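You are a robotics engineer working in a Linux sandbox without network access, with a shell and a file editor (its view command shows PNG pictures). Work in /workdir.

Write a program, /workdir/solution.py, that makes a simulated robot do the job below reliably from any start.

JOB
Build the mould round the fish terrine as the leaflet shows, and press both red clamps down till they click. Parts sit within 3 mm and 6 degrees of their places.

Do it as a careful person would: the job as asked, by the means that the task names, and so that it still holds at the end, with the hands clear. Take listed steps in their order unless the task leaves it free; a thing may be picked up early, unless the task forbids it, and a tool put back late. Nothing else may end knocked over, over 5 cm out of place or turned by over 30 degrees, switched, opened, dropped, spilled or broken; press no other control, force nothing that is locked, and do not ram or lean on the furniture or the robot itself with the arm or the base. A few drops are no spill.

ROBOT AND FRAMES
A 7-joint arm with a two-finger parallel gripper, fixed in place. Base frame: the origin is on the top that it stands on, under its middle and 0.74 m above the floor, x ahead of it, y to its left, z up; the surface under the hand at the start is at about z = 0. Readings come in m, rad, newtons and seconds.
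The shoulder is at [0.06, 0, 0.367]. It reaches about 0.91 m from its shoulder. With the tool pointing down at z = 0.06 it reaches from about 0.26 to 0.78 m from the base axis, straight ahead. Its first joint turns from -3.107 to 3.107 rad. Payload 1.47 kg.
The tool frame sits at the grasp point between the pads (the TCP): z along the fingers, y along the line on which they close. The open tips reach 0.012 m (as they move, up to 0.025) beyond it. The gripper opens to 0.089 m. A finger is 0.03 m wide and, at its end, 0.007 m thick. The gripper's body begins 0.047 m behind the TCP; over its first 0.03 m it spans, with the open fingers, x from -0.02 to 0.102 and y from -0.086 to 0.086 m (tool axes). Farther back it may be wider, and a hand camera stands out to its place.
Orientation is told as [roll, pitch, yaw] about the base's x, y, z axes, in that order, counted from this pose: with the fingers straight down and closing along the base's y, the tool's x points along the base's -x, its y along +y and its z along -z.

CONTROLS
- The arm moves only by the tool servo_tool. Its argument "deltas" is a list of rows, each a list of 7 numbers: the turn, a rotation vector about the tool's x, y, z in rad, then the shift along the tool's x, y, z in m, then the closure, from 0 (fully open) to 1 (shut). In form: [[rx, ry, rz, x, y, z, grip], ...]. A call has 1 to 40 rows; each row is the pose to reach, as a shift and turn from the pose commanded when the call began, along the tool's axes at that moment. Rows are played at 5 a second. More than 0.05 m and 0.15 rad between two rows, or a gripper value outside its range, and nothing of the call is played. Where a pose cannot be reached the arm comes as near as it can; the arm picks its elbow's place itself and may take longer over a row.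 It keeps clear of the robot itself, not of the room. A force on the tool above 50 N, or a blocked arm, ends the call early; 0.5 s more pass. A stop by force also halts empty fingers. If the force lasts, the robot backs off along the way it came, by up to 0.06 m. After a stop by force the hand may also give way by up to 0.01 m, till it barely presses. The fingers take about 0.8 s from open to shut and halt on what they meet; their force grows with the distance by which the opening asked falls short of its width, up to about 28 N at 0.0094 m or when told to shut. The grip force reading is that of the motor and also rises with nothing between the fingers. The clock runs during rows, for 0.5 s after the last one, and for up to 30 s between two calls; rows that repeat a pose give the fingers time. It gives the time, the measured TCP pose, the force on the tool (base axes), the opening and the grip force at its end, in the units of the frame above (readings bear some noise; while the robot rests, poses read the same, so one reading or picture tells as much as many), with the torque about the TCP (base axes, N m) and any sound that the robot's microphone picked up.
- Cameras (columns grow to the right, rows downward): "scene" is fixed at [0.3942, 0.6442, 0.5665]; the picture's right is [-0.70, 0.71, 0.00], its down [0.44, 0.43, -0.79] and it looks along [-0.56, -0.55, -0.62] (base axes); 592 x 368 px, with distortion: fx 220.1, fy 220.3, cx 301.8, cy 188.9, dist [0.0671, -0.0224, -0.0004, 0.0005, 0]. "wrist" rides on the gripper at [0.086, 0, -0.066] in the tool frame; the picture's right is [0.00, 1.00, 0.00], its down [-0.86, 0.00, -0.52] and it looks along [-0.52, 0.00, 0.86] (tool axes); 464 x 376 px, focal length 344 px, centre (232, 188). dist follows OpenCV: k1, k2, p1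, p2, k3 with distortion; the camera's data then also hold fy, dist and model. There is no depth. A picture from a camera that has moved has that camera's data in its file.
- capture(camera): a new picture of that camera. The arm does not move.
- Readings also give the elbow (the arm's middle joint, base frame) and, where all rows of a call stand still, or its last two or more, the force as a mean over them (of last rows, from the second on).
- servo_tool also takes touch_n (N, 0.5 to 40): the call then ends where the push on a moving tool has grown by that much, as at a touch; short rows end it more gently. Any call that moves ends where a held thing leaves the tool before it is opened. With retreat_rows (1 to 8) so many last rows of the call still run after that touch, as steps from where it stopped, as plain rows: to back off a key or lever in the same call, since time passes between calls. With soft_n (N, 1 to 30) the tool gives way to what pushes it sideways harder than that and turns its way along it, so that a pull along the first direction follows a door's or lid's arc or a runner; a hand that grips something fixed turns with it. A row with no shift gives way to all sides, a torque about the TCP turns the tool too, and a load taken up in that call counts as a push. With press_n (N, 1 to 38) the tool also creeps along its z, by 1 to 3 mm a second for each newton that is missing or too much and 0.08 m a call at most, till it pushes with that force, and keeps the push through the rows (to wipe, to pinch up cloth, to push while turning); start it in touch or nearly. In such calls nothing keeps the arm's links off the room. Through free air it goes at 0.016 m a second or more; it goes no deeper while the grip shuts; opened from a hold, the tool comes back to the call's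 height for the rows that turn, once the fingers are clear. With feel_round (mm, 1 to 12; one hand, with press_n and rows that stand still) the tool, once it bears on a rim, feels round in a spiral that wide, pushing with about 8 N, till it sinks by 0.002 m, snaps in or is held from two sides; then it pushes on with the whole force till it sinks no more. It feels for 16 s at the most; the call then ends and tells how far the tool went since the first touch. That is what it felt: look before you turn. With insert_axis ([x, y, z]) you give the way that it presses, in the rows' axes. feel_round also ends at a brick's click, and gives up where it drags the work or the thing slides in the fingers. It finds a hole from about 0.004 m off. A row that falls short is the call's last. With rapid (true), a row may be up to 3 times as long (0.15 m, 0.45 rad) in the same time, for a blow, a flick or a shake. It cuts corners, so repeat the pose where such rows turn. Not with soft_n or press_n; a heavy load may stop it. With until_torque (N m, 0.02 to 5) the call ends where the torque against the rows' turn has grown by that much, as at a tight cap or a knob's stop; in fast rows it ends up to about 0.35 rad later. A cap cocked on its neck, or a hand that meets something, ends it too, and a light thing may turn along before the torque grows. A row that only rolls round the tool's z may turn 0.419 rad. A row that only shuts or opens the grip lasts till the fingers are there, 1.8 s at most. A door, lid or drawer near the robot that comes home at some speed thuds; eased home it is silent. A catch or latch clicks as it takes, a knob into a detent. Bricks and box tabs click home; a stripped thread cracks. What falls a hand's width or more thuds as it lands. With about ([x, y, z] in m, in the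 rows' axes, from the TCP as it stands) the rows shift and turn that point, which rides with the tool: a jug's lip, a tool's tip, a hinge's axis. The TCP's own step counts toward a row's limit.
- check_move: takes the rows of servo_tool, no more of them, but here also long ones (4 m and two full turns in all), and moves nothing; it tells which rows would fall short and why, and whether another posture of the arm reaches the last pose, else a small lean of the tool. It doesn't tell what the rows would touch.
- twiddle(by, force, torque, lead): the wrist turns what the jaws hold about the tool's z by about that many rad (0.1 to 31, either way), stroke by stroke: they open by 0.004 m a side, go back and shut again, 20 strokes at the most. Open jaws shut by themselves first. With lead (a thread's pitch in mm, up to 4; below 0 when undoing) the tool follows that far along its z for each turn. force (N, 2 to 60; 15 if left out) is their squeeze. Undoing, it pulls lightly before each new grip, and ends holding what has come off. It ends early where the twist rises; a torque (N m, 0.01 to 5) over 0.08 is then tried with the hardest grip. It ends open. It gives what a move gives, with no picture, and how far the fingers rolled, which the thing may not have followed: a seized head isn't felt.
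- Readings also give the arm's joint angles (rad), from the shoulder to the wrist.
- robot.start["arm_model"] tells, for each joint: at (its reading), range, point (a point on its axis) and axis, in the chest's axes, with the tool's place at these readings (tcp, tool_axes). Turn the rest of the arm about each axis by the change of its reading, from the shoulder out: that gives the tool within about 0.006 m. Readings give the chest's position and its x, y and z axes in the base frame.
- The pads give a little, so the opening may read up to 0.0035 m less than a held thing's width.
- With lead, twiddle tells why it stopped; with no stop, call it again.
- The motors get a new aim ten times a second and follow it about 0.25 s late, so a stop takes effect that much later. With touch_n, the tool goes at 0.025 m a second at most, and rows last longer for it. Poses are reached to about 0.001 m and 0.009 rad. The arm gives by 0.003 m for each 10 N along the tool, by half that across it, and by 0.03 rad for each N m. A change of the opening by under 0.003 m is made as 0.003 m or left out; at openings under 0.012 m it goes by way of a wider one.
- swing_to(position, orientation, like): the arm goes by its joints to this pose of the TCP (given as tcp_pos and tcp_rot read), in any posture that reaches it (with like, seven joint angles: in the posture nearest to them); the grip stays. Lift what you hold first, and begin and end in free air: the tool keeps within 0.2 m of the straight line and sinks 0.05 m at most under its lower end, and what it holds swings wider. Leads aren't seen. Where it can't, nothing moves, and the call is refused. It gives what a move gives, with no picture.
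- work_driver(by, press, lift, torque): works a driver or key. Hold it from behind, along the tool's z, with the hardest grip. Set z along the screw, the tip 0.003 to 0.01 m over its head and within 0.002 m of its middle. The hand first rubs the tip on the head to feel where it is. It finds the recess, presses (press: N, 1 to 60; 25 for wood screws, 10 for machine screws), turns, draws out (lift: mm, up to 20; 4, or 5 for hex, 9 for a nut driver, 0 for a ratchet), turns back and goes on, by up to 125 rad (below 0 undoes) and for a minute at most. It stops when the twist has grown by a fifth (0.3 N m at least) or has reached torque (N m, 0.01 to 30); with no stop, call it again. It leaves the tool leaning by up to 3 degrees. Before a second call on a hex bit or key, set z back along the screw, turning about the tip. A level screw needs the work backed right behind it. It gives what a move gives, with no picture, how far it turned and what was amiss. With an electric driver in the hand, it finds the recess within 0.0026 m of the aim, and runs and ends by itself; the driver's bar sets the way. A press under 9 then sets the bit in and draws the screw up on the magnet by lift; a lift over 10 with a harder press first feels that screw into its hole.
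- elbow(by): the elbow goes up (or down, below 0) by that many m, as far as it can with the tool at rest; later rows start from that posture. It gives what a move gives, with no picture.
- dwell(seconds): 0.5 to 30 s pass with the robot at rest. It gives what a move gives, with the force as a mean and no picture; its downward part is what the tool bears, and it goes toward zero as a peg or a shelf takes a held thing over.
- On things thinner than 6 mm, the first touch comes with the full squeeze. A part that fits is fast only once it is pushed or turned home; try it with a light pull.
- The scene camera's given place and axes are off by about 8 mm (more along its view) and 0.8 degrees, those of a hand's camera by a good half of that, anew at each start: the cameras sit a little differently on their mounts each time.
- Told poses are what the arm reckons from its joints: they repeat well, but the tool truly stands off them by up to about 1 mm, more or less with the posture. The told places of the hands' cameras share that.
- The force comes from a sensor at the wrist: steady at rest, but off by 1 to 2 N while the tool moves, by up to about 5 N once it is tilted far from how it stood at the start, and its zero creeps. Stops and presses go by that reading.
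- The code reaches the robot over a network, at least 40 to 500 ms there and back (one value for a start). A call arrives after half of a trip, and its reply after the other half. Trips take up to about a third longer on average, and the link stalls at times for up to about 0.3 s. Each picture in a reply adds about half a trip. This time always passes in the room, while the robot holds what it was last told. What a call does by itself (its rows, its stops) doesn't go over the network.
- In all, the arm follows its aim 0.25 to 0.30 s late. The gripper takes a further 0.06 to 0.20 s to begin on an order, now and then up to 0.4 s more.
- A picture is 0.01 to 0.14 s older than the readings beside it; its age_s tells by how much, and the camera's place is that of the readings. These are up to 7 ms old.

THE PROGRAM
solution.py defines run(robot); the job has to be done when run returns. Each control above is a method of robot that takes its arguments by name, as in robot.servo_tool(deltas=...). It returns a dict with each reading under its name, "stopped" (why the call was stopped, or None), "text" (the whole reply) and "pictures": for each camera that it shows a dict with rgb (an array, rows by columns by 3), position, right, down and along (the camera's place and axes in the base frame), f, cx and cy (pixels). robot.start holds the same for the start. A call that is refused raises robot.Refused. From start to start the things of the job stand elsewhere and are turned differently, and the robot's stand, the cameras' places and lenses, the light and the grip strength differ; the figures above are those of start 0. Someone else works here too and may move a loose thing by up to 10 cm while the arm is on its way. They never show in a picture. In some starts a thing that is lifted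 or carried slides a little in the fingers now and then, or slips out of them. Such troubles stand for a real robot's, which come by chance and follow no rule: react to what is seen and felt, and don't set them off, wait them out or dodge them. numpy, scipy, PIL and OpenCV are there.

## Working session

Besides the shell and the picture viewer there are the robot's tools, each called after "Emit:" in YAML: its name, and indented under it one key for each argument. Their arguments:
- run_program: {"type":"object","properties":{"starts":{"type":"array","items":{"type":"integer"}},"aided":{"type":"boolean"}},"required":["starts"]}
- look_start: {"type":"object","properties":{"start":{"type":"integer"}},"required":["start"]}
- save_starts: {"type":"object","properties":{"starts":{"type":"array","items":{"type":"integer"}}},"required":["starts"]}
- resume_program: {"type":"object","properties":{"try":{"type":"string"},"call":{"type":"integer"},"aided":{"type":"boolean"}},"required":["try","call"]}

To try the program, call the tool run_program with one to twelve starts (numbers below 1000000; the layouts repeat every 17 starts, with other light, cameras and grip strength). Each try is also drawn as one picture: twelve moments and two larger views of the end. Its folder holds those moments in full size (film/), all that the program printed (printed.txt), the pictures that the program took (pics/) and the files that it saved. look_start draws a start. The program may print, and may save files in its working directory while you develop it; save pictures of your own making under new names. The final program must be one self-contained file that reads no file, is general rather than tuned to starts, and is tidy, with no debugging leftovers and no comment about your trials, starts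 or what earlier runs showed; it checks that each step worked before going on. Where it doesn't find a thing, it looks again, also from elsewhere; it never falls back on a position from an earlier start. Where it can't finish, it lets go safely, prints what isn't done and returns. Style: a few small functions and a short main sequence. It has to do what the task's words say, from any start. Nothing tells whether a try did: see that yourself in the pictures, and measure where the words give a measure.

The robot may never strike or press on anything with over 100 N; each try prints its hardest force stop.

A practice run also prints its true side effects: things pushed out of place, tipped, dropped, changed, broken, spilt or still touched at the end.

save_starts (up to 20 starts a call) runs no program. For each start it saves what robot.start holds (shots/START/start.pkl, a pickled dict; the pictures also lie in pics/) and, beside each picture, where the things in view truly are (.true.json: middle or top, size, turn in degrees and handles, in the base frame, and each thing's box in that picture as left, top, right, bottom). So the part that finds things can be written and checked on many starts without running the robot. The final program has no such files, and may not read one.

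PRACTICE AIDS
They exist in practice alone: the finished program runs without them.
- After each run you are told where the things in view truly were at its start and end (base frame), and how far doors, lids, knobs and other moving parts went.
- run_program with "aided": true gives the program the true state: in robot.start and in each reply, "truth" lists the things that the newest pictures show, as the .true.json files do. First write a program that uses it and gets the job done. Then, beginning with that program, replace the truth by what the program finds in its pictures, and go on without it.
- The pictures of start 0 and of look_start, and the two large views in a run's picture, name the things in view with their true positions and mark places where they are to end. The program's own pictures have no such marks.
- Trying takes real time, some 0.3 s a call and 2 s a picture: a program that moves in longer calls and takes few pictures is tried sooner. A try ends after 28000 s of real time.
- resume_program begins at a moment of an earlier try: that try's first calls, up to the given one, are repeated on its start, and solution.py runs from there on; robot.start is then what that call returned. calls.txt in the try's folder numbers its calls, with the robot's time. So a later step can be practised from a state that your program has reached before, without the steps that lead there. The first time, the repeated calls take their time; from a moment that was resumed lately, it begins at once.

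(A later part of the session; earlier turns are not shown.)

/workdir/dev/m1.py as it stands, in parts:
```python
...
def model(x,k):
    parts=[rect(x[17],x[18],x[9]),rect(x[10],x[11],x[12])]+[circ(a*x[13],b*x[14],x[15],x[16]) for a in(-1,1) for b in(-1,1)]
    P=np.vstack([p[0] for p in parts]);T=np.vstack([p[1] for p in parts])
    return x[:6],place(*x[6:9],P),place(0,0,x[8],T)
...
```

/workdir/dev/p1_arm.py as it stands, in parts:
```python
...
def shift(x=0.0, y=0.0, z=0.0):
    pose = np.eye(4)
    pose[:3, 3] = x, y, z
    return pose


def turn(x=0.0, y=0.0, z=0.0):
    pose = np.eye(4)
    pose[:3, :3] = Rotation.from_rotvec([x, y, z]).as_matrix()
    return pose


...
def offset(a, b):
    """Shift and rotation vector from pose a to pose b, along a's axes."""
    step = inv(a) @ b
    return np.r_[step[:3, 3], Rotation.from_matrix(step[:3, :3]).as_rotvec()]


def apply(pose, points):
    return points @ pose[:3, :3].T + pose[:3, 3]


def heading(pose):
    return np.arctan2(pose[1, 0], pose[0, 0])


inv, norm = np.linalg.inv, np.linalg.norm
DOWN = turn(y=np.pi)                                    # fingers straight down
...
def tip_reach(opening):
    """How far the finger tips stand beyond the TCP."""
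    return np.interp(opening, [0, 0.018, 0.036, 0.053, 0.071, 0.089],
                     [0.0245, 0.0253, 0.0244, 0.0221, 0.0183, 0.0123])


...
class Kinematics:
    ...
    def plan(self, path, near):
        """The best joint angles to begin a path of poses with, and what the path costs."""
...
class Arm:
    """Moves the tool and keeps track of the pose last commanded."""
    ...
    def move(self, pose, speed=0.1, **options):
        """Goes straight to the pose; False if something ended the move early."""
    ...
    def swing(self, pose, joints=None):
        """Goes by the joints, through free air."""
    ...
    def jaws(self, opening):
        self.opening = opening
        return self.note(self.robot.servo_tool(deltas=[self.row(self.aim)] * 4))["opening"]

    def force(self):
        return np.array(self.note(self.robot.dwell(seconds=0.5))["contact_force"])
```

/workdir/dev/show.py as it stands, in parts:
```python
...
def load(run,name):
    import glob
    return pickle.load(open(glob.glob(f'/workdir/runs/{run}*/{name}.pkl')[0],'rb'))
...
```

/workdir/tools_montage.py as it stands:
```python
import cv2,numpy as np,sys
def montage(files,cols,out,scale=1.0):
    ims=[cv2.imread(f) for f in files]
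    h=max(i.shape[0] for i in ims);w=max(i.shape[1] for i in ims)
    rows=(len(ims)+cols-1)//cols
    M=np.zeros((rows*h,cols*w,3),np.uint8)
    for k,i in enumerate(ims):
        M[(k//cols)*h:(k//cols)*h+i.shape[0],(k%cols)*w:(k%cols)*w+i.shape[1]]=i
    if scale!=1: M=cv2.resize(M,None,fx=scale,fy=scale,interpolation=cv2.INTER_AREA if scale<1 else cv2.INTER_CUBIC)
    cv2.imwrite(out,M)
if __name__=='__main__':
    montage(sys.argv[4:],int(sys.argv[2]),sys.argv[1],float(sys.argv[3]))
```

View /workdir/start0/pics/000_scene.png

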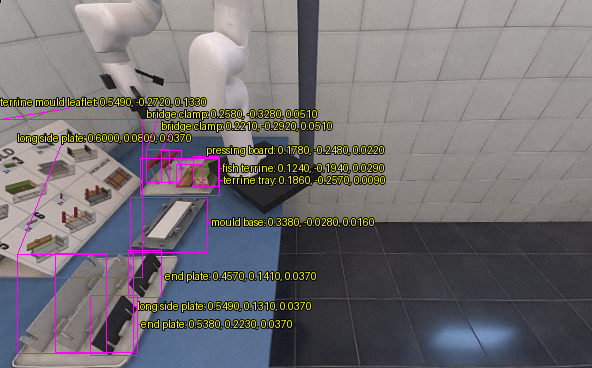

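```bash
cd /workdir; cat > dev/lay.py <<'E'
import json,pickle,numpy as np
for s in range(17):
    th={}
    for c in('scene','wrist'):
        for t in json.load(open(f'shots/{s}/pics/000_{c}.true.json'))['things']:
            th.setdefault(t['name'],{})[tuple(t['centre'])]=t
    st=pickle.load(open(f'shots/{s}/start.pkl','rb'))
    def f(n):
        return ' | '.join(f"r{np.hypot(*k[:2]):.2f} a{np.degrees(np.arctan2(k[1],k[0])):.0f} y{t['yaw']:.0f}" for k,t in th.get(n,{}).items())
    print(s,'tcp',np.round(st['tcp_pos'],2),np.round(st['tcp_rot'][2],2),'BASE',f('mould base'),'TRAY',f('terrine tray'),'LONG',f('long side plate'),'LEAF',f('terrine mould leaflet'))
    print('     ',[n for n in th if n not in('mould base','terrine tray','long side plate','terrine mould leaflet','end plate','fish terrine','pressing board','bridge clamp')])
E
python dev/lay.py; python tools_montage.py v/a.png 4 0.62 shots/{1..16}/pics/000_scene.png; cat solution.py | head -50
```

```text
0 tcp [ 0.24 -0.31  0.28] 0.0 BASE r0.34 a-5 y-141 TRAY r0.32 a-54 y-135 LONG r0.56 a13 y-135 | r0.61 a8 y-135 LEAF r0.61 a-26 y-135
      []
1 tcp [ 0.25 -0.36  0.25] 0.0 BASE r0.45 a-27 y-94 TRAY r0.35 a-64 y180 LONG r0.73 a-27 y174 | r0.76 a-32 y174 LEAF r0.72 a-55 y179
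      []
2 tcp [ 0.14 -0.33  0.3 ] -0.0 BASE r0.47 a-22 y174 TRAY r0.35 a-63 y-179 LONG r0.75 a-23 y180 | r0.78 a-28 y180 LEAF 
      []
3 tcp [-0.03  0.41  0.32] 0.0 BASE r0.42 a60 y157 TRAY  LONG r0.68 a68 y-101 | r0.70 a62 y-101 LEAF 
      []
4 tcp [ 0.41 -0.21  0.32] 0.0 BASE r0.42 a11 y119 TRAY r0.28 a-24 y-135 LONG r0.66 a19 y-134 | r0.69 a14 y-134 LEAF r0.66 a-7 y-134
      []
5 tcp [ 0.34 -0.16  0.28] 0.0 BASE r0.33 a1 y-29 TRAY r0.32 a-49 y-136 LONG r0.57 a12 y-135 | r0.62 a6 y-135 LEAF r0.59 a-28 y-135
      ['plate drainer']
6 tcp [ 0.46 -0.05  0.28] 0.0 BASE r0.38 a-1 y-13 TRAY r0.31 a-44 y-133 LONG r0.62 a15 y-131 | r0.66 a9 y-131 LEAF r0.64 a-18 y-132
      ['plate drainer']
7 tcp [ 0.45 -0.11  0.29] 0.0 BASE r0.44 a-46 y-82 TRAY  LONG r0.64 a-28 y176 | r0.67 a-33 y176 LEAF 
      ['plate drainer']
8 tcp [ 0.41 -0.01  0.35] -0.0 BASE r0.49 a5 y-132 TRAY r0.33 a-27 y-135 LONG r0.70 a20 y-137 | r0.73 a15 y-137 LEAF r0.69 a-11 y-136
      []
9 tcp [-0.03  0.43  0.29] 0.0 BASE r0.46 a62 y-172 TRAY  LONG r0.74 a64 y-92 | r0.77 a59 y-92 LEAF 
      []
10 tcp [0.23 0.34 0.33] 0.0 BASE r0.47 a19 y-43 TRAY  LONG r0.74 a20 y-130 | r0.78 a15 y-130 LEAF 
      []
11 tcp [ 0.3  -0.39  0.26] -0.0 BASE r0.56 a-33 y98 TRAY r0.34 a-65 y-176 LONG r0.77 a-26 y179 | r0.81 a-31 y179 LEAF r0.77 a-48 y180
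      []
12 tcp [ 0.1  -0.4   0.28] -0.0 BASE r0.48 a-40 y95 TRAY r0.35 a-64 y180 LONG r0.73 a-24 y-174 | r0.77 a-28 y-174 LEAF 
      []
13 tcp [ 0.36 -0.2   0.32] 0.0 BASE r0.38 a6 y127 TRAY r0.31 a-42 y-139 LONG r0.61 a15 y-136 | r0.65 a10 y-136 LEAF r0.64 a-22 y-135
      []
14 tcp [0.4  0.12 0.36] 0.0 BASE r0.52 a6 y159 TRAY r0.35 a-19 y-135 LONG r0.75 a20 y-129 | r0.79 a16 y-129 LEAF 
      []
15 tcp [ 0.51 -0.16  0.28] 0.0 BASE r0.29 a-3 y126 TRAY r0.31 a-52 y-135 LONG r0.54 a9 y-136 | r0.59 a3 y-136 LEAF r0.61 a-24 y-134
      ['plate drainer']
16 tcp [0.36 0.14 0.3 ] 0.0 BASE r0.50 a56 y-17 TRAY r0.35 a26 y-90 LONG r0.75 a64 y-97 | r0.77 a59 y-97 LEAF r0.69 a33 y-90
      []
import numpy as np, cv2, pickle
from scipy.spatial.transform import Rotation as Rot
R0=np.diag([-1.,1,-1])
CAM_P=np.array([0.086,0,-0.066])
_a=np.array([-0.516,0,0.8566]);_a/=np.linalg.norm(_a)
CAM_R=np.column_stack([[0,1,0],np.cross(_a,[0,1,0]),_a])
def Rz(a): return Rot.from_euler('z',a).as_matrix()
def down(yaw): return Rz(yaw)@R0
class Arm:
    def __init__(s,robot):
        s.r=robot; s.take(robot.start); s.grip=0.; s.n=0
    def take(s,o):
        s.o=o; s.p=np.array(o['tcp_pos']); s.R=Rot.from_euler('xyz',o['tcp_rot']).as_matrix()@R0
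        return o
    def rows(s,p,R,grip,step=0.04,turn=0.13):
        d=s.R.T@(np.array(p)-s.p); w=Rot.from_matrix(s.R.T@R).as_rotvec()
        n=int(max(1,np.ceil(np.linalg.norm(d)/step),np.ceil(np.linalg.norm(w)/turn)))
        return [[*(w*k/n),*(d*k/n),grip] for k in range(1,n+1)]
    def move(s,p,R=None,grip=None,step=0.04,turn=0.13,hold=0,**kw):
        if R is None: R=s.R
        if grip is not None: s.grip=grip
        rows=s.rows(p,R,s.grip,step,turn)
        rows+=[rows[-1]]*hold
        o=s.take(s.r.servo_tool(deltas=[[float(x) for x in r] for r in rows[:40]],**kw))
        print('move',np.round(p,4),'->',s.p,o['tcp_rot'],'F',o['contact_force'],'op',o['opening'],o['stopped'],list(o.get('pictures',{})),o['joint angles'])
        return o
    def shot(s,name=None):
        o=s.r.capture(camera='wrist'); pic=o['pictures']['wrist']
        if name:
            pickle.dump(dict(pic=pic,p=s.p,R=s.R,truth=o.get('truth')),open(name+'.pkl','wb'))
        return pic
def campose(target,along,dist,right):
    along=np.array(along,float);along/=np.linalg.norm(along)
    right=np.array(right,float);right-=along*(right@along);right/=np.linalg.norm(right)
    Rc=np.column_stack([right,np.cross(along,right),along])
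    R=Rc@CAM_R.T
    return np.array(target)-dist*along-R@CAM_P,R
from scipy.optimize import least_squares
class Kin:
    def __init__(s,st):
        m=st['arm_model']; s.q0=np.array(m['at']); s.ax=np.array(m['axis']); s.ax/=np.linalg.norm(s.ax,axis=1)[:,None]
        c=np.array(st['chest position']); s.pt=np.array(m['point'])+c; s.tcp=np.array(m['tcp'])+c; s.R=np.array(m['tool_axes']).T
        s.rng=np.array(m['range'])
    def fk(s,q,full=False):
        R=np.eye(3);t=np.zeros(3);pts=[]
        for a,p,d in zip(s.ax,s.pt,np.array(q)-s.q0):
            pts.append(R@p+t)
            r=cv2.Rodrigues(a*d)[0]; t=t+R@(p-r@p); R=R@r
        return (R@s.tcp+t,R@s.R,pts) if full else (R@s.tcp+t,R@s.R)
    def ik(s,p,R,seed=None,w=0.003):
```

View /workdir/v/a.png

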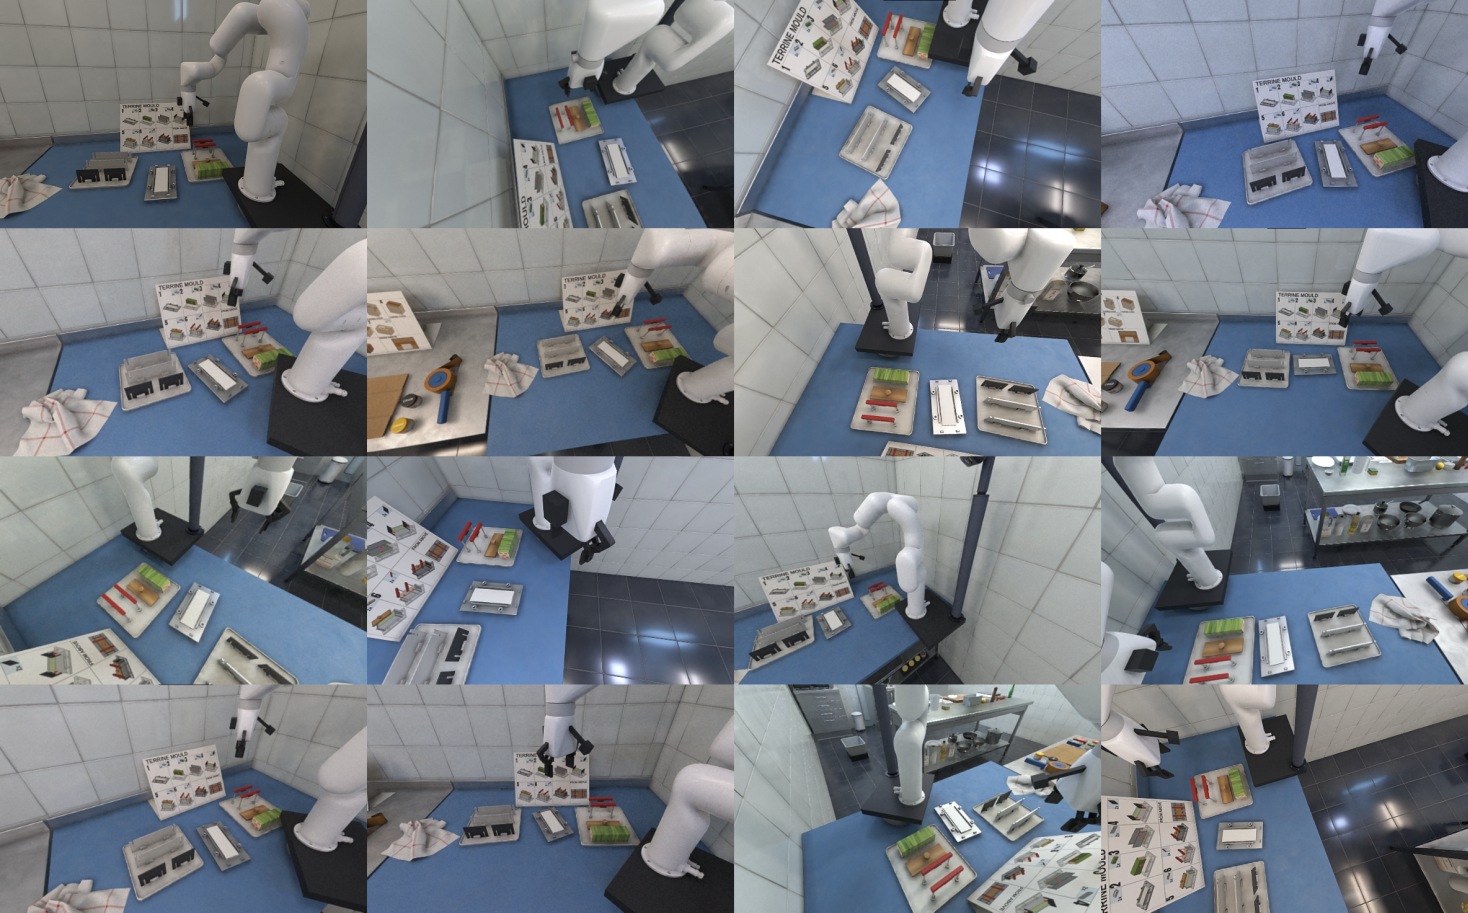

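Emit:
save_starts:
  starts: [17,18,19,20,21,22,23,24,25,26,27,28,29,30,31,32,33]

```text
shots/17: start.pkl, pics/000_scene.true.json, pics/000_wrist.true.json
shots/18: start.pkl, pics/000_scene.true.json, pics/000_wrist.true.json
shots/19: start.pkl, pics/000_scene.true.json, pics/000_wrist.true.json
shots/20: start.pkl, pics/000_scene.true.json, pics/000_wrist.true.json
shots/21: start.pkl, pics/000_scene.true.json, pics/000_wrist.true.json
shots/22: start.pkl, pics/000_scene.true.json, pics/000_wrist.true.json
shots/23: start.pkl, pics/000_scene.true.json, pics/000_wrist.true.json
shots/24: start.pkl, pics/000_scene.true.json, pics/000_wrist.true.json
shots/25: start.pkl, pics/000_scene.true.json, pics/000_wrist.true.json
shots/26: start.pkl, pics/000_scene.true.json, pics/000_wrist.true.json
shots/27: start.pkl, pics/000_scene.true.json, pics/000_wrist.true.json
shots/28: start.pkl, pics/000_scene.true.json, pics/000_wrist.true.json
shots/29: start.pkl, pics/000_scene.true.json, pics/000_wrist.true.json
shots/30: start.pkl, pics/000_scene.true.json, pics/000_wrist.true.json
shots/31: start.pkl, pics/000_scene.true.json, pics/000_wrist.true.json
shots/32: start.pkl, pics/000_scene.true.json, pics/000_wrist.true.json
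shots/33: start.pkl, pics/000_scene.true.json, pics/000_wrist.true.json
```

```bash
cd /workdir; cat > dev/lay2.py <<'E'
import json,pickle,numpy as np,collections
sizes=collections.defaultdict(set)
for s in range(34):
    st=pickle.load(open(f'shots/{s}/start.pkl','rb'))
    p=st['pictures']['scene']
    b=None
    for c in('scene','wrist'):
        for t in json.load(open(f'shots/{s}/pics/000_{c}.true.json'))['things']:
            sizes[t['name']].add(tuple(t['size']))
            if t['name']=='mould base': b=t
    if s%17<6: print(s,np.round(p['position'],2),round(p['f']),p['rgb'].shape,np.round(st['tcp_pos'],3),b and (b['centre'],b['yaw']),st['pictures']['wrist']['f'],st['pictures']['wrist']['rgb'].shape)
for k,v in sizes.items(): print(k,v)
print(st['arm_model']['range'])
E
python dev/lay2.py; python tools_montage.py v/a.png 5 0.5 shots/{17..33}/pics/000_scene.png
```

```text
0 [0.39 0.64 0.57] 220 (368, 592, 3) [ 0.238 -0.307  0.282] ([0.338, -0.028, 0.016], -141.0) 344.1 (376, 464, 3)
1 [0.4  0.49 0.57] 285 (368, 592, 3) [ 0.248 -0.361  0.246] ([0.396, -0.205, 0.016], -94.0) 344.1 (376, 464, 3)
2 [ 0.4  -0.5   0.72] 205 (368, 592, 3) [ 0.145 -0.333  0.304] ([0.433, -0.172, 0.016], 174.0) 344.1 (376, 464, 3)
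3 [0.05 0.65 0.72] 263 (368, 592, 3) [-0.026  0.406  0.325] ([0.213, 0.364, 0.016], 157.0) 344.1 (376, 464, 3)
4 [0.4  0.49 0.57] 239 (368, 592, 3) [ 0.414 -0.206  0.323] ([0.41, 0.077, 0.016], 119.0) 344.1 (376, 464, 3)
5 [0.22 0.49 0.57] 282 (368, 592, 3) [ 0.342 -0.165  0.275] ([0.334, 0.003, 0.016], -29.0) 344.1 (376, 464, 3)Traceback (most recent call last):
  File "/workdir/dev/lay2.py", line 9, in <module>
    sizes[t['name']].add(tuple(t['size']))
                               ~^^^^^^^^
KeyError: 'size'
```

View /workdir/v/a.png

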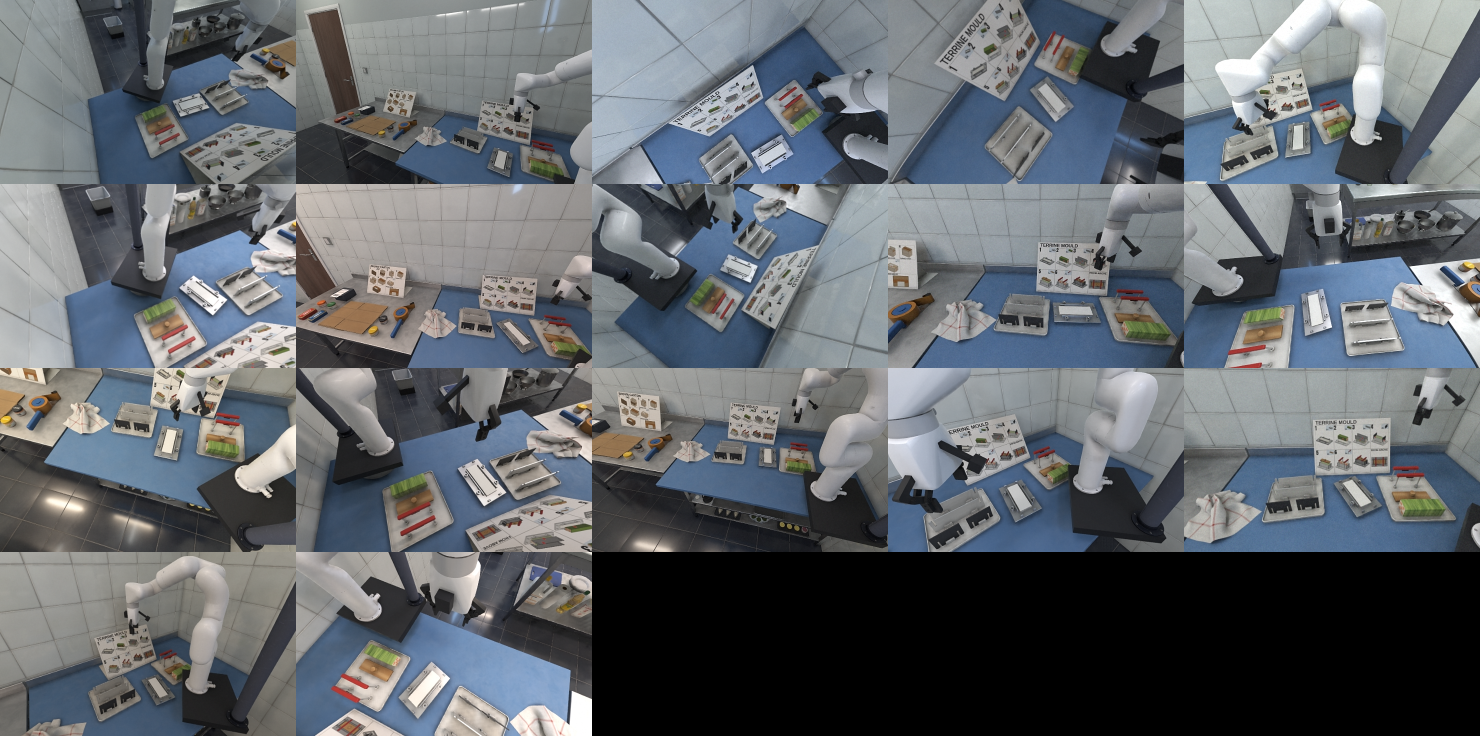

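```bash
cd /workdir; sed -i "s/sizes\[t\['name'\]\].add(tuple(t\['size'\]))/sizes[t['name']].add(tuple(t.get('size',())))/" dev/lay2.py; python dev/lay2.py | tail -22; grep -i -h -r "dent\|squash\|side effect" runs/*/printed.txt | head; cat dev/k3.py; ls runs/011_start3 runs/011_start3/pics; cat runs/011_start3/calls.txt | head
```

```text
1 [0.4  0.49 0.57] 285 (368, 592, 3) [ 0.248 -0.361  0.246] ([0.396, -0.205, 0.016], -94.0) 344.1 (376, 464, 3)
2 [ 0.4  -0.5   0.72] 205 (368, 592, 3) [ 0.145 -0.333  0.304] ([0.433, -0.172, 0.016], 174.0) 344.1 (376, 464, 3)
3 [0.05 0.65 0.72] 263 (368, 592, 3) [-0.026  0.406  0.325] ([0.213, 0.364, 0.016], 157.0) 344.1 (376, 464, 3)
4 [0.4  0.49 0.57] 239 (368, 592, 3) [ 0.414 -0.206  0.323] ([0.41, 0.077, 0.016], 119.0) 344.1 (376, 464, 3)
5 [0.22 0.49 0.57] 282 (368, 592, 3) [ 0.342 -0.165  0.275] ([0.334, 0.003, 0.016], -29.0) 344.1 (376, 464, 3)
17 [ 0.22 -0.49  0.72] 224 (368, 592, 3) [0.481 0.233 0.28 ] ([0.338, -0.028, 0.016], -141.0) 344.1 (376, 464, 3)
18 [0.4  0.64 0.73] 272 (368, 592, 3) [ 0.334 -0.29   0.316] ([0.396, -0.205, 0.016], -94.0) 344.1 (376, 464, 3)
19 [ 0.4  -0.5   0.72] 219 (368, 592, 3) [ 0.164 -0.366  0.321] ([0.433, -0.172, 0.016], 174.0) 344.1 (376, 464, 3)
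20 [0.22 0.5  0.56] 205 (368, 592, 3) [-0.057  0.461  0.264] ([0.213, 0.364, 0.016], 157.0) 344.1 (376, 464, 3)
21 [0.05 0.49 0.73] 285 (368, 592, 3) [0.493 0.205 0.248] ([0.41, 0.077, 0.016], 119.0) 344.1 (376, 464, 3)
22 [ 0.22 -0.49  0.73] 296 (368, 592, 3) [0.478 0.239 0.254] ([0.334, 0.003, 0.016], -29.0) 344.1 (376, 464, 3)
mould base {(0.22, 0.13, 0.032)}
long side plate {(0.194, 0.004, 0.066)}
end plate {(0.092, 0.004, 0.066)}
fish terrine {(0.157, 0.053, 0.05)}
pressing board {(0.16, 0.055, 0.036)}
bridge clamp {(0.014, 0.122, 0.093)}
terrine tray {(0.25, 0.27, 0.018)}
terrine mould leaflet {(0.42, 0.193, 0.265)}
plate drainer {(0.25, 0.23, 0.02)}
napkin {()}
[[-3.05433, 3.05433], [-2.02458, 2.05949], [-3.05433, 3.05433], [-0.05236, 3.15905], [-3.05433, 3.05433], [-1.65806, 3.10669], [-3.05433, 3.05433]]
from p1_arm import *
import pickle,time,json
np.set_printoptions(precision=2,suppress=True,linewidth=160)
st=pickle.load(open('../shots/3/start.pkl','rb'));k=Kinematics(st)
print(CAMERA[:3,:3].T)
t=time.time()
for c,y in (((.212,.107),-89),((.222,-.081),-135),((.23,-.09),-135),((.124,-.194),-135),((.19,-.19),-133),((.05,-.225),180)):
  print(c)
  for flip in (0,np.pi):
    out=[]
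    for l in (-.3,-.15,0,.15,.3):
        T=shift(*c,.05)@turn(z=np.radians(y))
        G=turn(z=flip)@turn(y=l)@DOWN
        path=[shift(z=.06)@T@turn(x=-.35)@G,shift(z=.008)@T@G,T@G]
        q,cost=k.plan(path,np.zeros(7));out.append(cost)
        if cost==min(out):b=q
    print('  ',np.array(out),b)
print(time.time()-t, (T@turn(x=-.35)@G)[:3,2])
runs/011_start3:
calls.txt
film
film.png
pics
printed.txt
solution.py

runs/011_start3/pics:
000_scene.json
000_scene.png
000_wrist.json
000_wrist.png
064_wrist.json
064_wrist.png
067_wrist.json
067_wrist.png
071_wrist.json
071_wrist.png
075_wrist.json
075_wrist.png
077_wrist.json
077_wrist.png
1 2.4 s swing_to
2 4.6 s servo_tool
3 4.9 s check_move
4 5.2 s check_move
5 5.5 s check_move
6 5.9 s check_move
7 6.2 s check_move
8 6.5 s check_move
9 6.8 s check_move
10 7.2 s check_move
```

```bash
cd /workdir; cat > dev/x_job1.py <<'E'


# ---------------------------------------------------------------- aided experiment
import pickle
np.set_printoptions(precision=4, suppress=True, linewidth=170)
NAMES = dict(base="mould base", terrine="fish terrine", long="long side plate", end="end plate",
             board="pressing board", clamp="bridge clamp", tray="terrine tray")
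SHOT = [0]

def look(arm, tag, camera="wrist"):
    o = arm.robot.capture(camera=camera)
    SHOT[0] += 1
    pickle.dump(dict(pic=o["pictures"][camera], truth=o.get("truth"), tool=arm.pose, opening=arm.reply["opening"]),
                open(f"{SHOT[0]:02d}_{tag}.pkl", "wb"))
    return o["truth"]

def true_poses(truth, kind):
    out = []
    for t in (truth["things"] if isinstance(truth, dict) else truth):
        if t["name"] == NAMES[kind] and "size" in t:
            p = shift(*t["centre"]) @ turn(z=np.radians(t["yaw"] + 90 * (kind == "clamp"))) @ shift(z=-t["size"][2] / 2)
            if all(norm(p[:3, 3] - o[:3, 3]) > 1e-3 for o in out):
                out.append(p)
    return out

def show(truth, base, kind):
    for t in truth:
        if t["name"] == NAMES[kind] and "size" in t:
            c = apply(inv(base), np.array(t["centre"]))
            if norm(c[:2]) < 0.15:
                print("   TRUE", kind, c, "yaw", round((t["yaw"] - np.degrees(heading(base)) + 45) % 90 - 45), "tilt", t["tilt"], t["foot_top_z"])

SPEC = dict(  # tip height in part, grip yaw, open, shut, seat z
    terrine=(0.016, 0, 0.066, 0.0505, 0.0255), long=(0.057, 0, 0.03, 0.0, 0.015), end=(0.057, 0, 0.03, 0.0, 0.015),
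    board=(0.016, np.pi / 2, 0.045, 0.0, 0.076), clamp=(0.080, 0, 0.035, 0.0, 0.015))

def at_height(pose, z):
    return shift(z=z - pose[2, 3]) @ pose

def transfer(arm, kind, part, goal, base):
    tip, yaw, wide, narrow, seat = SPEC[kind]
    best = None
    for flip, lean, again in product((0, np.pi), (0, -0.15, 0.15, -0.3, 0.3), (0, np.pi)):
        grasp = shift(z=tip + 0.015 * abs(np.sin(lean))) @ turn(z=yaw + flip) @ turn(y=lean) @ DOWN @ shift(z=-tip_reach(narrow))
        g = goal @ turn(z=again) @ shift(z=seat)
        high = 0.105
        path = [at_height(part, 0.07), part, at_height(part, high), at_height(g, high), g]
        path = [p @ grasp for p in path]
        q, cost = arm.model.plan(path, arm.joints)
        cost += 3 * abs(lean)
        if best is None or cost < best[0]:
            best = cost, q, path, lean, grasp
    cost, q, path, lean, grasp = best
    print(kind, "cost", round(cost, 2), "lean", lean, "q", q)
    arm.jaws(wide)
    arm.swing(shift(z=0.08) @ path[0])
    arm.swing(shift(z=0.04) @ path[0], q)
    look(arm, kind + "_hover")
    arm.move(path[0]); look(arm, kind + "_low")
    arm.move(path[1])
    f0 = arm.force(); t0 = np.array(arm.reply["torque"])
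    print("  shut", arm.jaws(narrow), arm.reply["gripper_force"], arm.force() - f0)
    arm.move(shift(z=0.03) @ path[1], speed=0.05)
    print("  lifted", arm.force() - f0, arm.reply["torque"] - t0, arm.reply["opening"], arm.reply["text"][-200:])
    arm.move(path[2]); tr = look(arm, kind + "_lifted")
    for p in true_poses(tr, kind):
        if norm(offset(arm.pose @ inv(grasp), p)[:3]) < 0.03: print("  in hand", offset(arm.pose @ inv(grasp), p)[:3])
    print("  carry", arm.move(path[3]), arm.joints)
    show(look(arm, kind + "_over"), base, kind)
    f1 = arm.force()
    print("  over", f1 - f0, arm.reply["torque"] - t0)
    low = dict(terrine=0.006, long=0.02, end=0.02, board=0.012, clamp=0.025)[kind]
    if kind in ("long", "end"):
        arm.move(shift(z=0.066) @ path[4]); look(arm, kind + "_near")
        print("  down", arm.move(shift(z=0.005) @ path[4], touch_n=3), "above seat", arm.pose[2, 3] - path[4][2, 3], arm.force() - f1)
    else:
        arm.move(shift(z=low) @ path[4]); look(arm, kind + "_near")
        print("  down", arm.move(shift(z=-0.003) @ path[4], speed=0.015, touch_n=3), "above seat", arm.pose[2, 3] - path[4][2, 3], arm.force() - f1, arm.reply["text"][-200:])
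    show(look(arm, kind + "_down"), base, kind)
    arm.jaws(wide - 0.004 if kind == "terrine" else narrow + wide / 2 + 0.01 if kind in ("board", "clamp") else 0.014)
    show(look(arm, kind + "_free"), base, kind)
    arm.move(shift(z=0.06) @ arm.aim)
    show(look(arm, kind + "_after"), base, kind)
    if kind == "clamp":
        arm.jaws(0)
        print("  touch", arm.move(shift(z=-0.02) @ path[4], touch_n=3), arm.pose[2, 3] - 0.0243)
        for n in (8, 8, 8, 8, 8):
            arm.move(shift(z=-0.02) @ path[4], speed=0.01, touch_n=n)
            print("  press", arm.pose[2, 3] - 0.0243, arm.reply["text"][-250:], arm.force() - f0)
            if norm(arm.force() - f0) > 35: break
        arm.move(shift(z=0.06) @ arm.aim)
        show(look(arm, kind + "_pressed"), base, kind)
    arm.move(shift(z=0.08) @ arm.aim)

def run(robot):
    arm = Arm(robot)
    truth = robot.start["truth"]
    base = true_poses(truth, "base")[0]
    arm.move(shift(z=0.08) @ arm.aim)
    jobs = [("terrine", np.eye(4)), ("long", shift(y=0.0305)), ("long", shift(y=-0.0305)),
            ("end", shift(x=0.084) @ turn(z=np.pi / 2)), ("end", shift(x=-0.084) @ turn(z=np.pi / 2)), ("board", np.eye(4)),
            ("clamp", shift(x=0.05) @ turn(z=np.pi / 2)), ("clamp", shift(x=-0.05) @ turn(z=np.pi / 2))]
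    left = {k: true_poses(truth, k) for k in SPEC}
    for kind, place in jobs:
        transfer(arm, kind, left[kind].pop(0), base @ place, base)
E
cat dev/p1_arm.py dev/x_job1.py > solution.py
```

```text
(no output)
```

Emit:
run_program:
  starts: [8]
  aided: true

```text
start 8: the program ran to its end; ended at 349 s after 255 calls; force stops 0; side effects: none; picture: runs/013_start8/film.png
truly, at the start (base frame, m): mould base middle [0.491, 0.042, 0.016], turned -132.0 degrees; long side plate middle [0.657, 0.241, 0.037], turned -137.0 degrees; end plate middle [0.65, 0.333, 0.037], turned -137.0 degrees; long side plate middle [0.706, 0.188, 0.037], turned -137.0 degrees; end plate middle [0.565, 0.254, 0.037], turned -137.0 degrees; fish terrine middle [0.23, -0.088, 0.029], turned -135.0 degrees; pressing board middle [0.284, -0.142, 0.022], turned -135.0 degrees; bridge clamp middle [0.327, -0.186, 0.051], turned -45.0 degrees; bridge clamp middle [0.364, -0.222, 0.051], turned -45.0 degrees; terrine tray middle [0.292, -0.151, 0.009], turned -135.0 degrees; terrine mould leaflet middle [0.672, -0.133, 0.133], turned -136.0 degrees
truly, at the end (base frame, m): mould base middle [0.491, 0.042, 0.016], turned -132.0 degrees; long side plate middle [0.514, 0.021, 0.049], turned -132.0 degrees; end plate middle [0.435, -0.021, 0.049], turned 138.0 degrees; long side plate middle [0.468, 0.063, 0.049], turned -132.0 degrees; end plate middle [0.547, 0.104, 0.049], turned 138.0 degrees; fish terrine middle [0.491, 0.042, 0.051], turned -132.0 degrees; pressing board middle [0.491, 0.043, 0.094], turned -132.0 degrees; bridge clamp middle [0.458, 0.004, 0.064], turned 48.0 degrees; bridge clamp middle [0.643, 0.002, 0.024], turned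 132.0 degrees; terrine mould leaflet middle [0.674, -0.135, 0.133], turned -137.0 degrees; plate drainer middle [0.657, 0.241, 0.01], turned -137.0 degrees; terrine tray middle [0.292, -0.15, 0.009], turned -135.0 degrees
1 -0.0281 -0.0834  2.5746 -0.0043  0.5952  1.7285]
  shut 0.0143 27.8 [ 0.3 -0.2  0.1]
  lifted [ 0.1  0.1 -0.8] [-0.01  0.01 -0.01] 0.0141 oint angles: [-0.607, 0.079, -0.023, 2.588, 0.009, 0.475, 1.716]
elbow: [0.1209, -0.044, 0.655]
chest position: [0.0001, 0.0001, 0.3671]
chest axes: [[1.0, 0.0, 0.0], [0.0, 1.0, 0.0], [0.0, 0.0, 1.0]]
  in hand [ 0.0004 -0.0007 -0.0002]
  carry False [-0.159  0.162  0.319  2.215 -0.073  0.777  0.983]
   TRUE clamp [0.051  0.0002 0.064 ] yaw 0 tilt 1 [0.017, 0.112]
  over [0.  0.  0.1] [ 0.    0.01 -0.02]
  down True above seat -0.0029 [0.  0.2 0.2] nt angles: [-0.106, 0.387, 0.265, 2.238, -0.187, 0.532, 1.038]
elbow: [0.2178, -0.0029, 0.6191]
chest position: [0.0001, 0.0001, 0.3671]
chest axes: [[1.0, 0.0, 0.0], [0.0, 1.0, 0.0], [0.0, 0.0, 1.0]]
   TRUE clamp [0.0503 0.0009 0.064 ] yaw 0 tilt 0 [0.018, 0.111]
   TRUE clamp [0.0503 0.0009 0.064 ] yaw 0 tilt 0 [0.018, 0.111]
   TRUE clamp [0.0503 0.0009 0.064 ] yaw 0 tilt 0 [0.018, 0.111]
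  touch False 0.0881
  press 0.0878 st position: [0.0001, 0.0001, 0.3671]
chest axes: [[1.0, 0.0, 0.0], [0.0, 1.0, 0.0], [0.0, 0.0, 1.0]]
stopped in row 4: the force on the tool changed by as much as was asked; the commanded pose now lies on the row's line, as far along as the tool got [-0.9 -0.5  2.5]
  press 0.0876 tion: [0.0001, 0.0001, 0.3671]
chest axes: [[1.0, 0.0, 0.0001], [0.0, 1.0, 0.0], [-0.0001, 0.0, 1.0]]
stopped in row 4: the force on the tool changed by as much as was asked; the commanded pose now lies on the row's line, as far along as the tool got [-0.4  0.1  2.7]
  press 0.0878 st position: [0.0001, 0.0001, 0.3671]
chest axes: [[1.0, 0.0, 0.0], [0.0, 1.0, 0.0], [0.0, 0.0, 1.0]]
stopped in row 3: the force on the tool changed by as much as was asked; the commanded pose now lies on the row's line, as far along as the tool got [-0.6 -0.4  1.8]
  press 0.08789999999999999 st position: [0.0001, 0.0001, 0.3671]
chest axes: [[1.0, 0.0, 0.0], [0.0, 1.0, 0.0], [0.0, 0.0, 1.0]]
stopped in row 4: the force on the tool changed by as much as was asked; the commanded pose now lies on the row's line, as far along as the tool got [0.8 1.1 2.7]
  press 0.0876 st position: [0.0001, 0.0001, 0.3671]
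chest axes: [[1.0, 0.0, 0.0], [0.0, 1.0, 0.0], [0.0, 0.0, 1.0]]
stopped in row 3: the force on the tool changed by as much as was asked; the commanded pose now lies on the row's line, as far along as the tool got [-0.4 -0.4  2. ]
   TRUE clamp [0.0503 0.0009 0.064 ] yaw 0 tilt 0 [0.018, 0.111]
```

```bash
cd /workdir; grep -v "^chest\|^elbow" runs/013_start8/printed.txt | sed 's/[a-z ]*angles:.*//' | cut -c1-200
```

```text
terrine cost 2.21 lean 0.3 q [-0.5392  0.2994  0.5849  2.6424  2.45   -0.5929 -0.0976]
  shut 0.0519 6.6 [ 0.1 -0.3  0. ]
  lifted [-0.1  0.  -4.1] [ 0.03 -0.04 -0.01] 0.0519
  in hand [-0.0001  0.0003 -0.0004]
  carry True [-0.178  0.951  0.675  1.459  2.429 -1.269 -0.141]
   TRUE terrine [0.   0.   0.13] yaw 0 tilt 0 [0.104, 0.155]
  over [-0.1  0.  -4.3] [ 0.02 -0.02  0.  ]
  down False above seat 0.00033113197202330746 [0.3 0.2 1. ] gles: [-0.134, 1.1, 0.618, 1.426, 2.358, -1.161, -0.096]
   TRUE terrine [0.    0.    0.051] yaw 0 tilt 0 [0.026, 0.076]
   TRUE terrine [0.    0.    0.051] yaw 0 tilt 0 [0.026, 0.076]
   TRUE terrine [0.    0.    0.051] yaw 0 tilt 0 [0.026, 0.076]
long cost 0.57 lean 0 q [ 0.3604  0.7885  0.0316  1.4097 -0.0277  0.944  -0.3514]
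  shut 0.004 25.6 [ 0.1 -0.1  0.1]
  lifted [-0.1  0.2 -1.4] [-0.04  0.    0.  ] 0.004
  in hand [-0.0011 -0.0004 -0.0004]
  carry True [ 0.089  0.164 -0.042  2.285  0.01   0.693 -0.796]
   TRUE long [-0.0005  0.0305  0.138 ] yaw 0 tilt 0 [0.105, 0.171]
  over [ 0.   0.3 -1.4] [-0.05  0.    0.  ]
  down False above seat 0.010800000000000018 [-0.1 -0.2  0.2]
   TRUE long [-0.0005  0.0305  0.059 ] yaw 0 tilt 1 [0.026, 0.093]
   TRUE long [-0.0005  0.0319  0.049 ] yaw 0 tilt 0 [0.016, 0.082]
   TRUE long [-0.0005  0.0319  0.049 ] yaw 0 tilt 0 [0.016, 0.082]
long cost 0.61 lean 0 q [ 0.2688  0.9041  0.0225  1.2044 -0.0206  1.0334 -0.4571]
  shut 0.004 26.2 [ 0.3 -0.2 -0.1]
  lifted [ 0.3 -0.2 -1.5] [0.03 0.04 0.  ] 0.004
  in hand [-0.0008 -0.0005  0.0004]
  carry True [ 0.112  0.047  0.04   2.44  -0.003  0.653 -0.684]
   TRUE long [-0.0005  0.0319  0.049 ] yaw 0 tilt 0 [0.016, 0.082]
   TRUE long [-0.0002 -0.0311  0.137 ] yaw 0 tilt 0 [0.104, 0.171]
  over [ 0.2  0.  -1.6] [0.01 0.03 0.  ]
  down True above seat 0.004600000000000007 [-0.1 -0.2  0.1]
   TRUE long [-0.0005  0.0319  0.049 ] yaw 0 tilt 0 [0.016, 0.082]
   TRUE long [-0.0002 -0.0311  0.053 ] yaw 0 tilt 0 [0.02, 0.086]
   TRUE long [-0.0005  0.0319  0.049 ] yaw 0 tilt 0 [0.016, 0.082]
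   TRUE long [-0.0002 -0.0311  0.049 ] yaw 0 tilt 0 [0.016, 0.082]
   TRUE long [-0.0005  0.0319  0.049 ] yaw 0 tilt 0 [0.016, 0.082]
   TRUE long [-0.0002 -0.0311  0.049 ] yaw 0 tilt 0 [0.016, 0.082]
end cost 0.7 lean 0 q [ 0.4735  0.9262  0.0653  1.1663 -0.0602  1.051  -0.2076]
  shut 0.004 25.3 [0.  0.1 0.1]
  lifted [ 0.   0.1 -0.6] [-0.01  0.   -0.02] 0.004 5.5

  in hand [-0.0005 -0.0004  0.0002]
  carry True [ 0.264 -0.07  -0.321  2.571 -0.037  0.637  0.705]
   TRUE end [ 0.0835 -0.0001  0.138 ] yaw 0 tilt 0 [0.105, 0.171]
  over [ 0.   0.1 -0.4] [ 0.   -0.01 -0.01]
  down True above seat 0.004800000000000013 [ 0.  -0.1  0. ]
   TRUE end [0.0843 0.0005 0.053 ] yaw 0 tilt 0 [0.02, 0.086]
   TRUE end [0.0843 0.0005 0.049 ] yaw 0 tilt 0 [0.016, 0.082]
   TRUE end [0.0843 0.0005 0.049 ] yaw 0 tilt 0 [0.016, 0.082]
end cost 0.6 lean 0 q [ 0.3776  0.5428  0.0981  1.8346 -0.0729  0.7678 -0.2362]
  shut 0.004 26.3 [ 0.  -0.1 -0.1]
  lifted [ 0.1 -0.2 -0.4] [0.02 0.03 0.01] 0.004
  in hand [-0.0004 -0.0002  0.    ]
  carry True [ 0.469  0.295 -0.267  2.112  0.117  0.745  0.86 ]
   TRUE end [0.0843 0.0005 0.049 ] yaw 0 tilt 0 [0.016, 0.082]
   TRUE end [-0.0835  0.0001  0.138 ] yaw 0 tilt 0 [0.105, 0.172]
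  over [ 0.1  0.  -0.5] [ 0.    0.03 -0.01]
  down True above seat 0.004800000000000013 [0.  0.  0.2]
   TRUE end [0.0843 0.0005 0.049 ] yaw 0 tilt 0 [0.016, 0.082]
   TRUE end [-0.0835  0.0001  0.053 ] yaw 0 tilt 0 [0.02, 0.086]
   TRUE end [0.0843 0.0005 0.049 ] yaw 0 tilt 0 [0.016, 0.082]
   TRUE end [-0.0835  0.0001  0.049 ] yaw 0 tilt 0 [0.016, 0.082]
   TRUE end [0.0843 0.0005 0.049 ] yaw 0 tilt 0 [0.016, 0.082]
   TRUE end [-0.0835  0.0001  0.049 ] yaw 0 tilt 0 [0.016, 0.082]
board cost 0.64 lean 0 q [-0.5088 -0.1151 -0.0647  2.9716 -0.0268  0.2851  0.2381]
  shut 0.0235 28.0 [0.3 0.6 0.3]
  lifted [-0.1  0.2 -1.3] [-0.03  0.   -0.01] 0.0235
  in hand [-0.0008 -0.0004  0.    ]
  carry True [-0.18   0.213  0.269  2.382 -0.108  0.557  0.913]
   TRUE board [ 0.0007 -0.0007  0.123 ] yaw 0 tilt 0 [0.105, 0.141]
  over [-0.1  0.  -1.1] [0.   0.01 0.  ]
  down False above seat 2.7755575615628914e-17 [0.3 0.2 0.8]
   TRUE board [-0.0007 -0.0007  0.094 ] yaw 0 tilt 0 [0.076, 0.112]
   TRUE board [-0.0007 -0.0007  0.094 ] yaw 0 tilt 0 [0.076, 0.112]
   TRUE board [-0.0007 -0.0007  0.094 ] yaw 0 tilt 0 [0.076, 0.112]
clamp cost 0.68 lean 0 q [-0.7096 -0.1905  0.1065  2.7488  0.0365  0.5826  1.7208]
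  shut 0.0141 27.5 [-0.1  0.   0.1]
  lifted [-0.1  0.3 -0.8] [-0.03 -0.01 -0.01] 0.0141
  in hand [ 0.0005 -0.0001 -0.0006]
  carry True [-0.155 -0.054  0.168  2.475  0.016  0.717  0.737]
   TRUE clamp [ 0.0488 -0.0004  0.151 ] yaw 0 tilt 2 [0.104, 0.197]
  over [-0.1  0.2 -0.7] [-0.02 -0.01 -0.02]
  down False above seat 0.0169 [0.1 0.  0.1]
   TRUE clamp [ 0.0495 -0.0012  0.078 ] yaw 0 tilt 1 [0.031, 0.125]
   TRUE clamp [0.0503 0.0009 0.064 ] yaw 0 tilt 0 [0.018, 0.111]
   TRUE clamp [0.0503 0.0009 0.064 ] yaw 0 tilt 0 [0.018, 0.111]
  touch False 0.111
  press 0.111 st position: [0.0001, 0.0001, 0.3671]
stopped in row 4: the force on the tool changed by as much as was asked; the commanded pose now lies on the row's line, as far along as the tool got [0.1 0.1 0.4]
  press 0.111 st position: [0.0001, 0.0001, 0.3671]
stopped in row 3: the force on the tool changed by as much as was asked; the commanded pose now lies on the row's line, as far along as the tool got [0.2 0.4 0.3]
  press 0.111 st position: [0.0001, 0.0001, 0.3671]
stopped in row 4: the force on the tool changed by as much as was asked; the commanded pose now lies on the row's line, as far along as the tool got [0.1 0.4 0.2]
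  press 0.11109999999999999 st position: [0.0001, 0.0001, 0.3671]
stopped in row 4: the force on the tool changed by as much as was asked; the commanded pose now lies on the row's line, as far along as the tool got [0.1 0.3 0.5]
  press 0.11109999999999999 st position: [0.0001, 0.0001, 0.3671]
stopped in row 4: the force on the tool changed by as much as was asked; the commanded pose now lies on the row's line, as far along as the tool got [0.2 0.4 0.7]
   TRUE clamp [0.0503 0.0009 0.064 ] yaw 0 tilt 0 [0.017, 0.111]
clamp cost 0.55 lean 0 q [-0.5481 -0.0281 -0.0834  2.5746 -0.0043  0.5952  1.7285]
  shut 0.0143 27.8 [ 0.3 -0.2  0.1]
  lifted [ 0.1  0.1 -0.8] [-0.01  0.01 -0.01] 0.0141
  in hand [ 0.0004 -0.0007 -0.0002]
  carry False [-0.159  0.162  0.319  2.215 -0.073  0.777  0.983]
   TRUE clamp [0.051  0.0002 0.064 ] yaw 0 tilt 1 [0.017, 0.112]
  over [0.  0.  0.1] [ 0.    0.01 -0.02]
  down True above seat -0.0029 [0.  0.2 0.2]
   TRUE clamp [0.0503 0.0009 0.064 ] yaw 0 tilt 0 [0.018, 0.111]
   TRUE clamp [0.0503 0.0009 0.064 ] yaw 0 tilt 0 [0.018, 0.111]
   TRUE clamp [0.0503 0.0009 0.064 ] yaw 0 tilt 0 [0.018, 0.111]
  touch False 0.0881
  press 0.0878 st position: [0.0001, 0.0001, 0.3671]
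stopped in row 4: the force on the tool changed by as much as was asked; the commanded pose now lies on the row's line, as far along as the tool got [-0.9 -0.5  2.5]
  press 0.0876 tion: [0.0001, 0.0001, 0.3671]
stopped in row 4: the force on the tool changed by as much as was asked; the commanded pose now lies on the row's line, as far along as the tool got [-0.4  0.1  2.7]
  press 0.0878 st position: [0.0001, 0.0001, 0.3671]
stopped in row 3: the force on the tool changed by as much as was asked; the commanded pose now lies on the row's line, as far along as the tool got [-0.6 -0.4  1.8]
  press 0.08789999999999999 st position: [0.0001, 0.0001, 0.3671]
stopped in row 4: the force on the tool changed by as much as was asked; the commanded pose now lies on the row's line, as far along as the tool got [0.8 1.1 2.7]
  press 0.0876 st position: [0.0001, 0.0001, 0.3671]
stopped in row 3: the force on the tool changed by as much as was asked; the commanded pose now lies on the row's line, as far along as the tool got [-0.4 -0.4  2. ]
   TRUE clamp [0.0503 0.0009 0.064 ] yaw 0 tilt 0 [0.018, 0.111]
```

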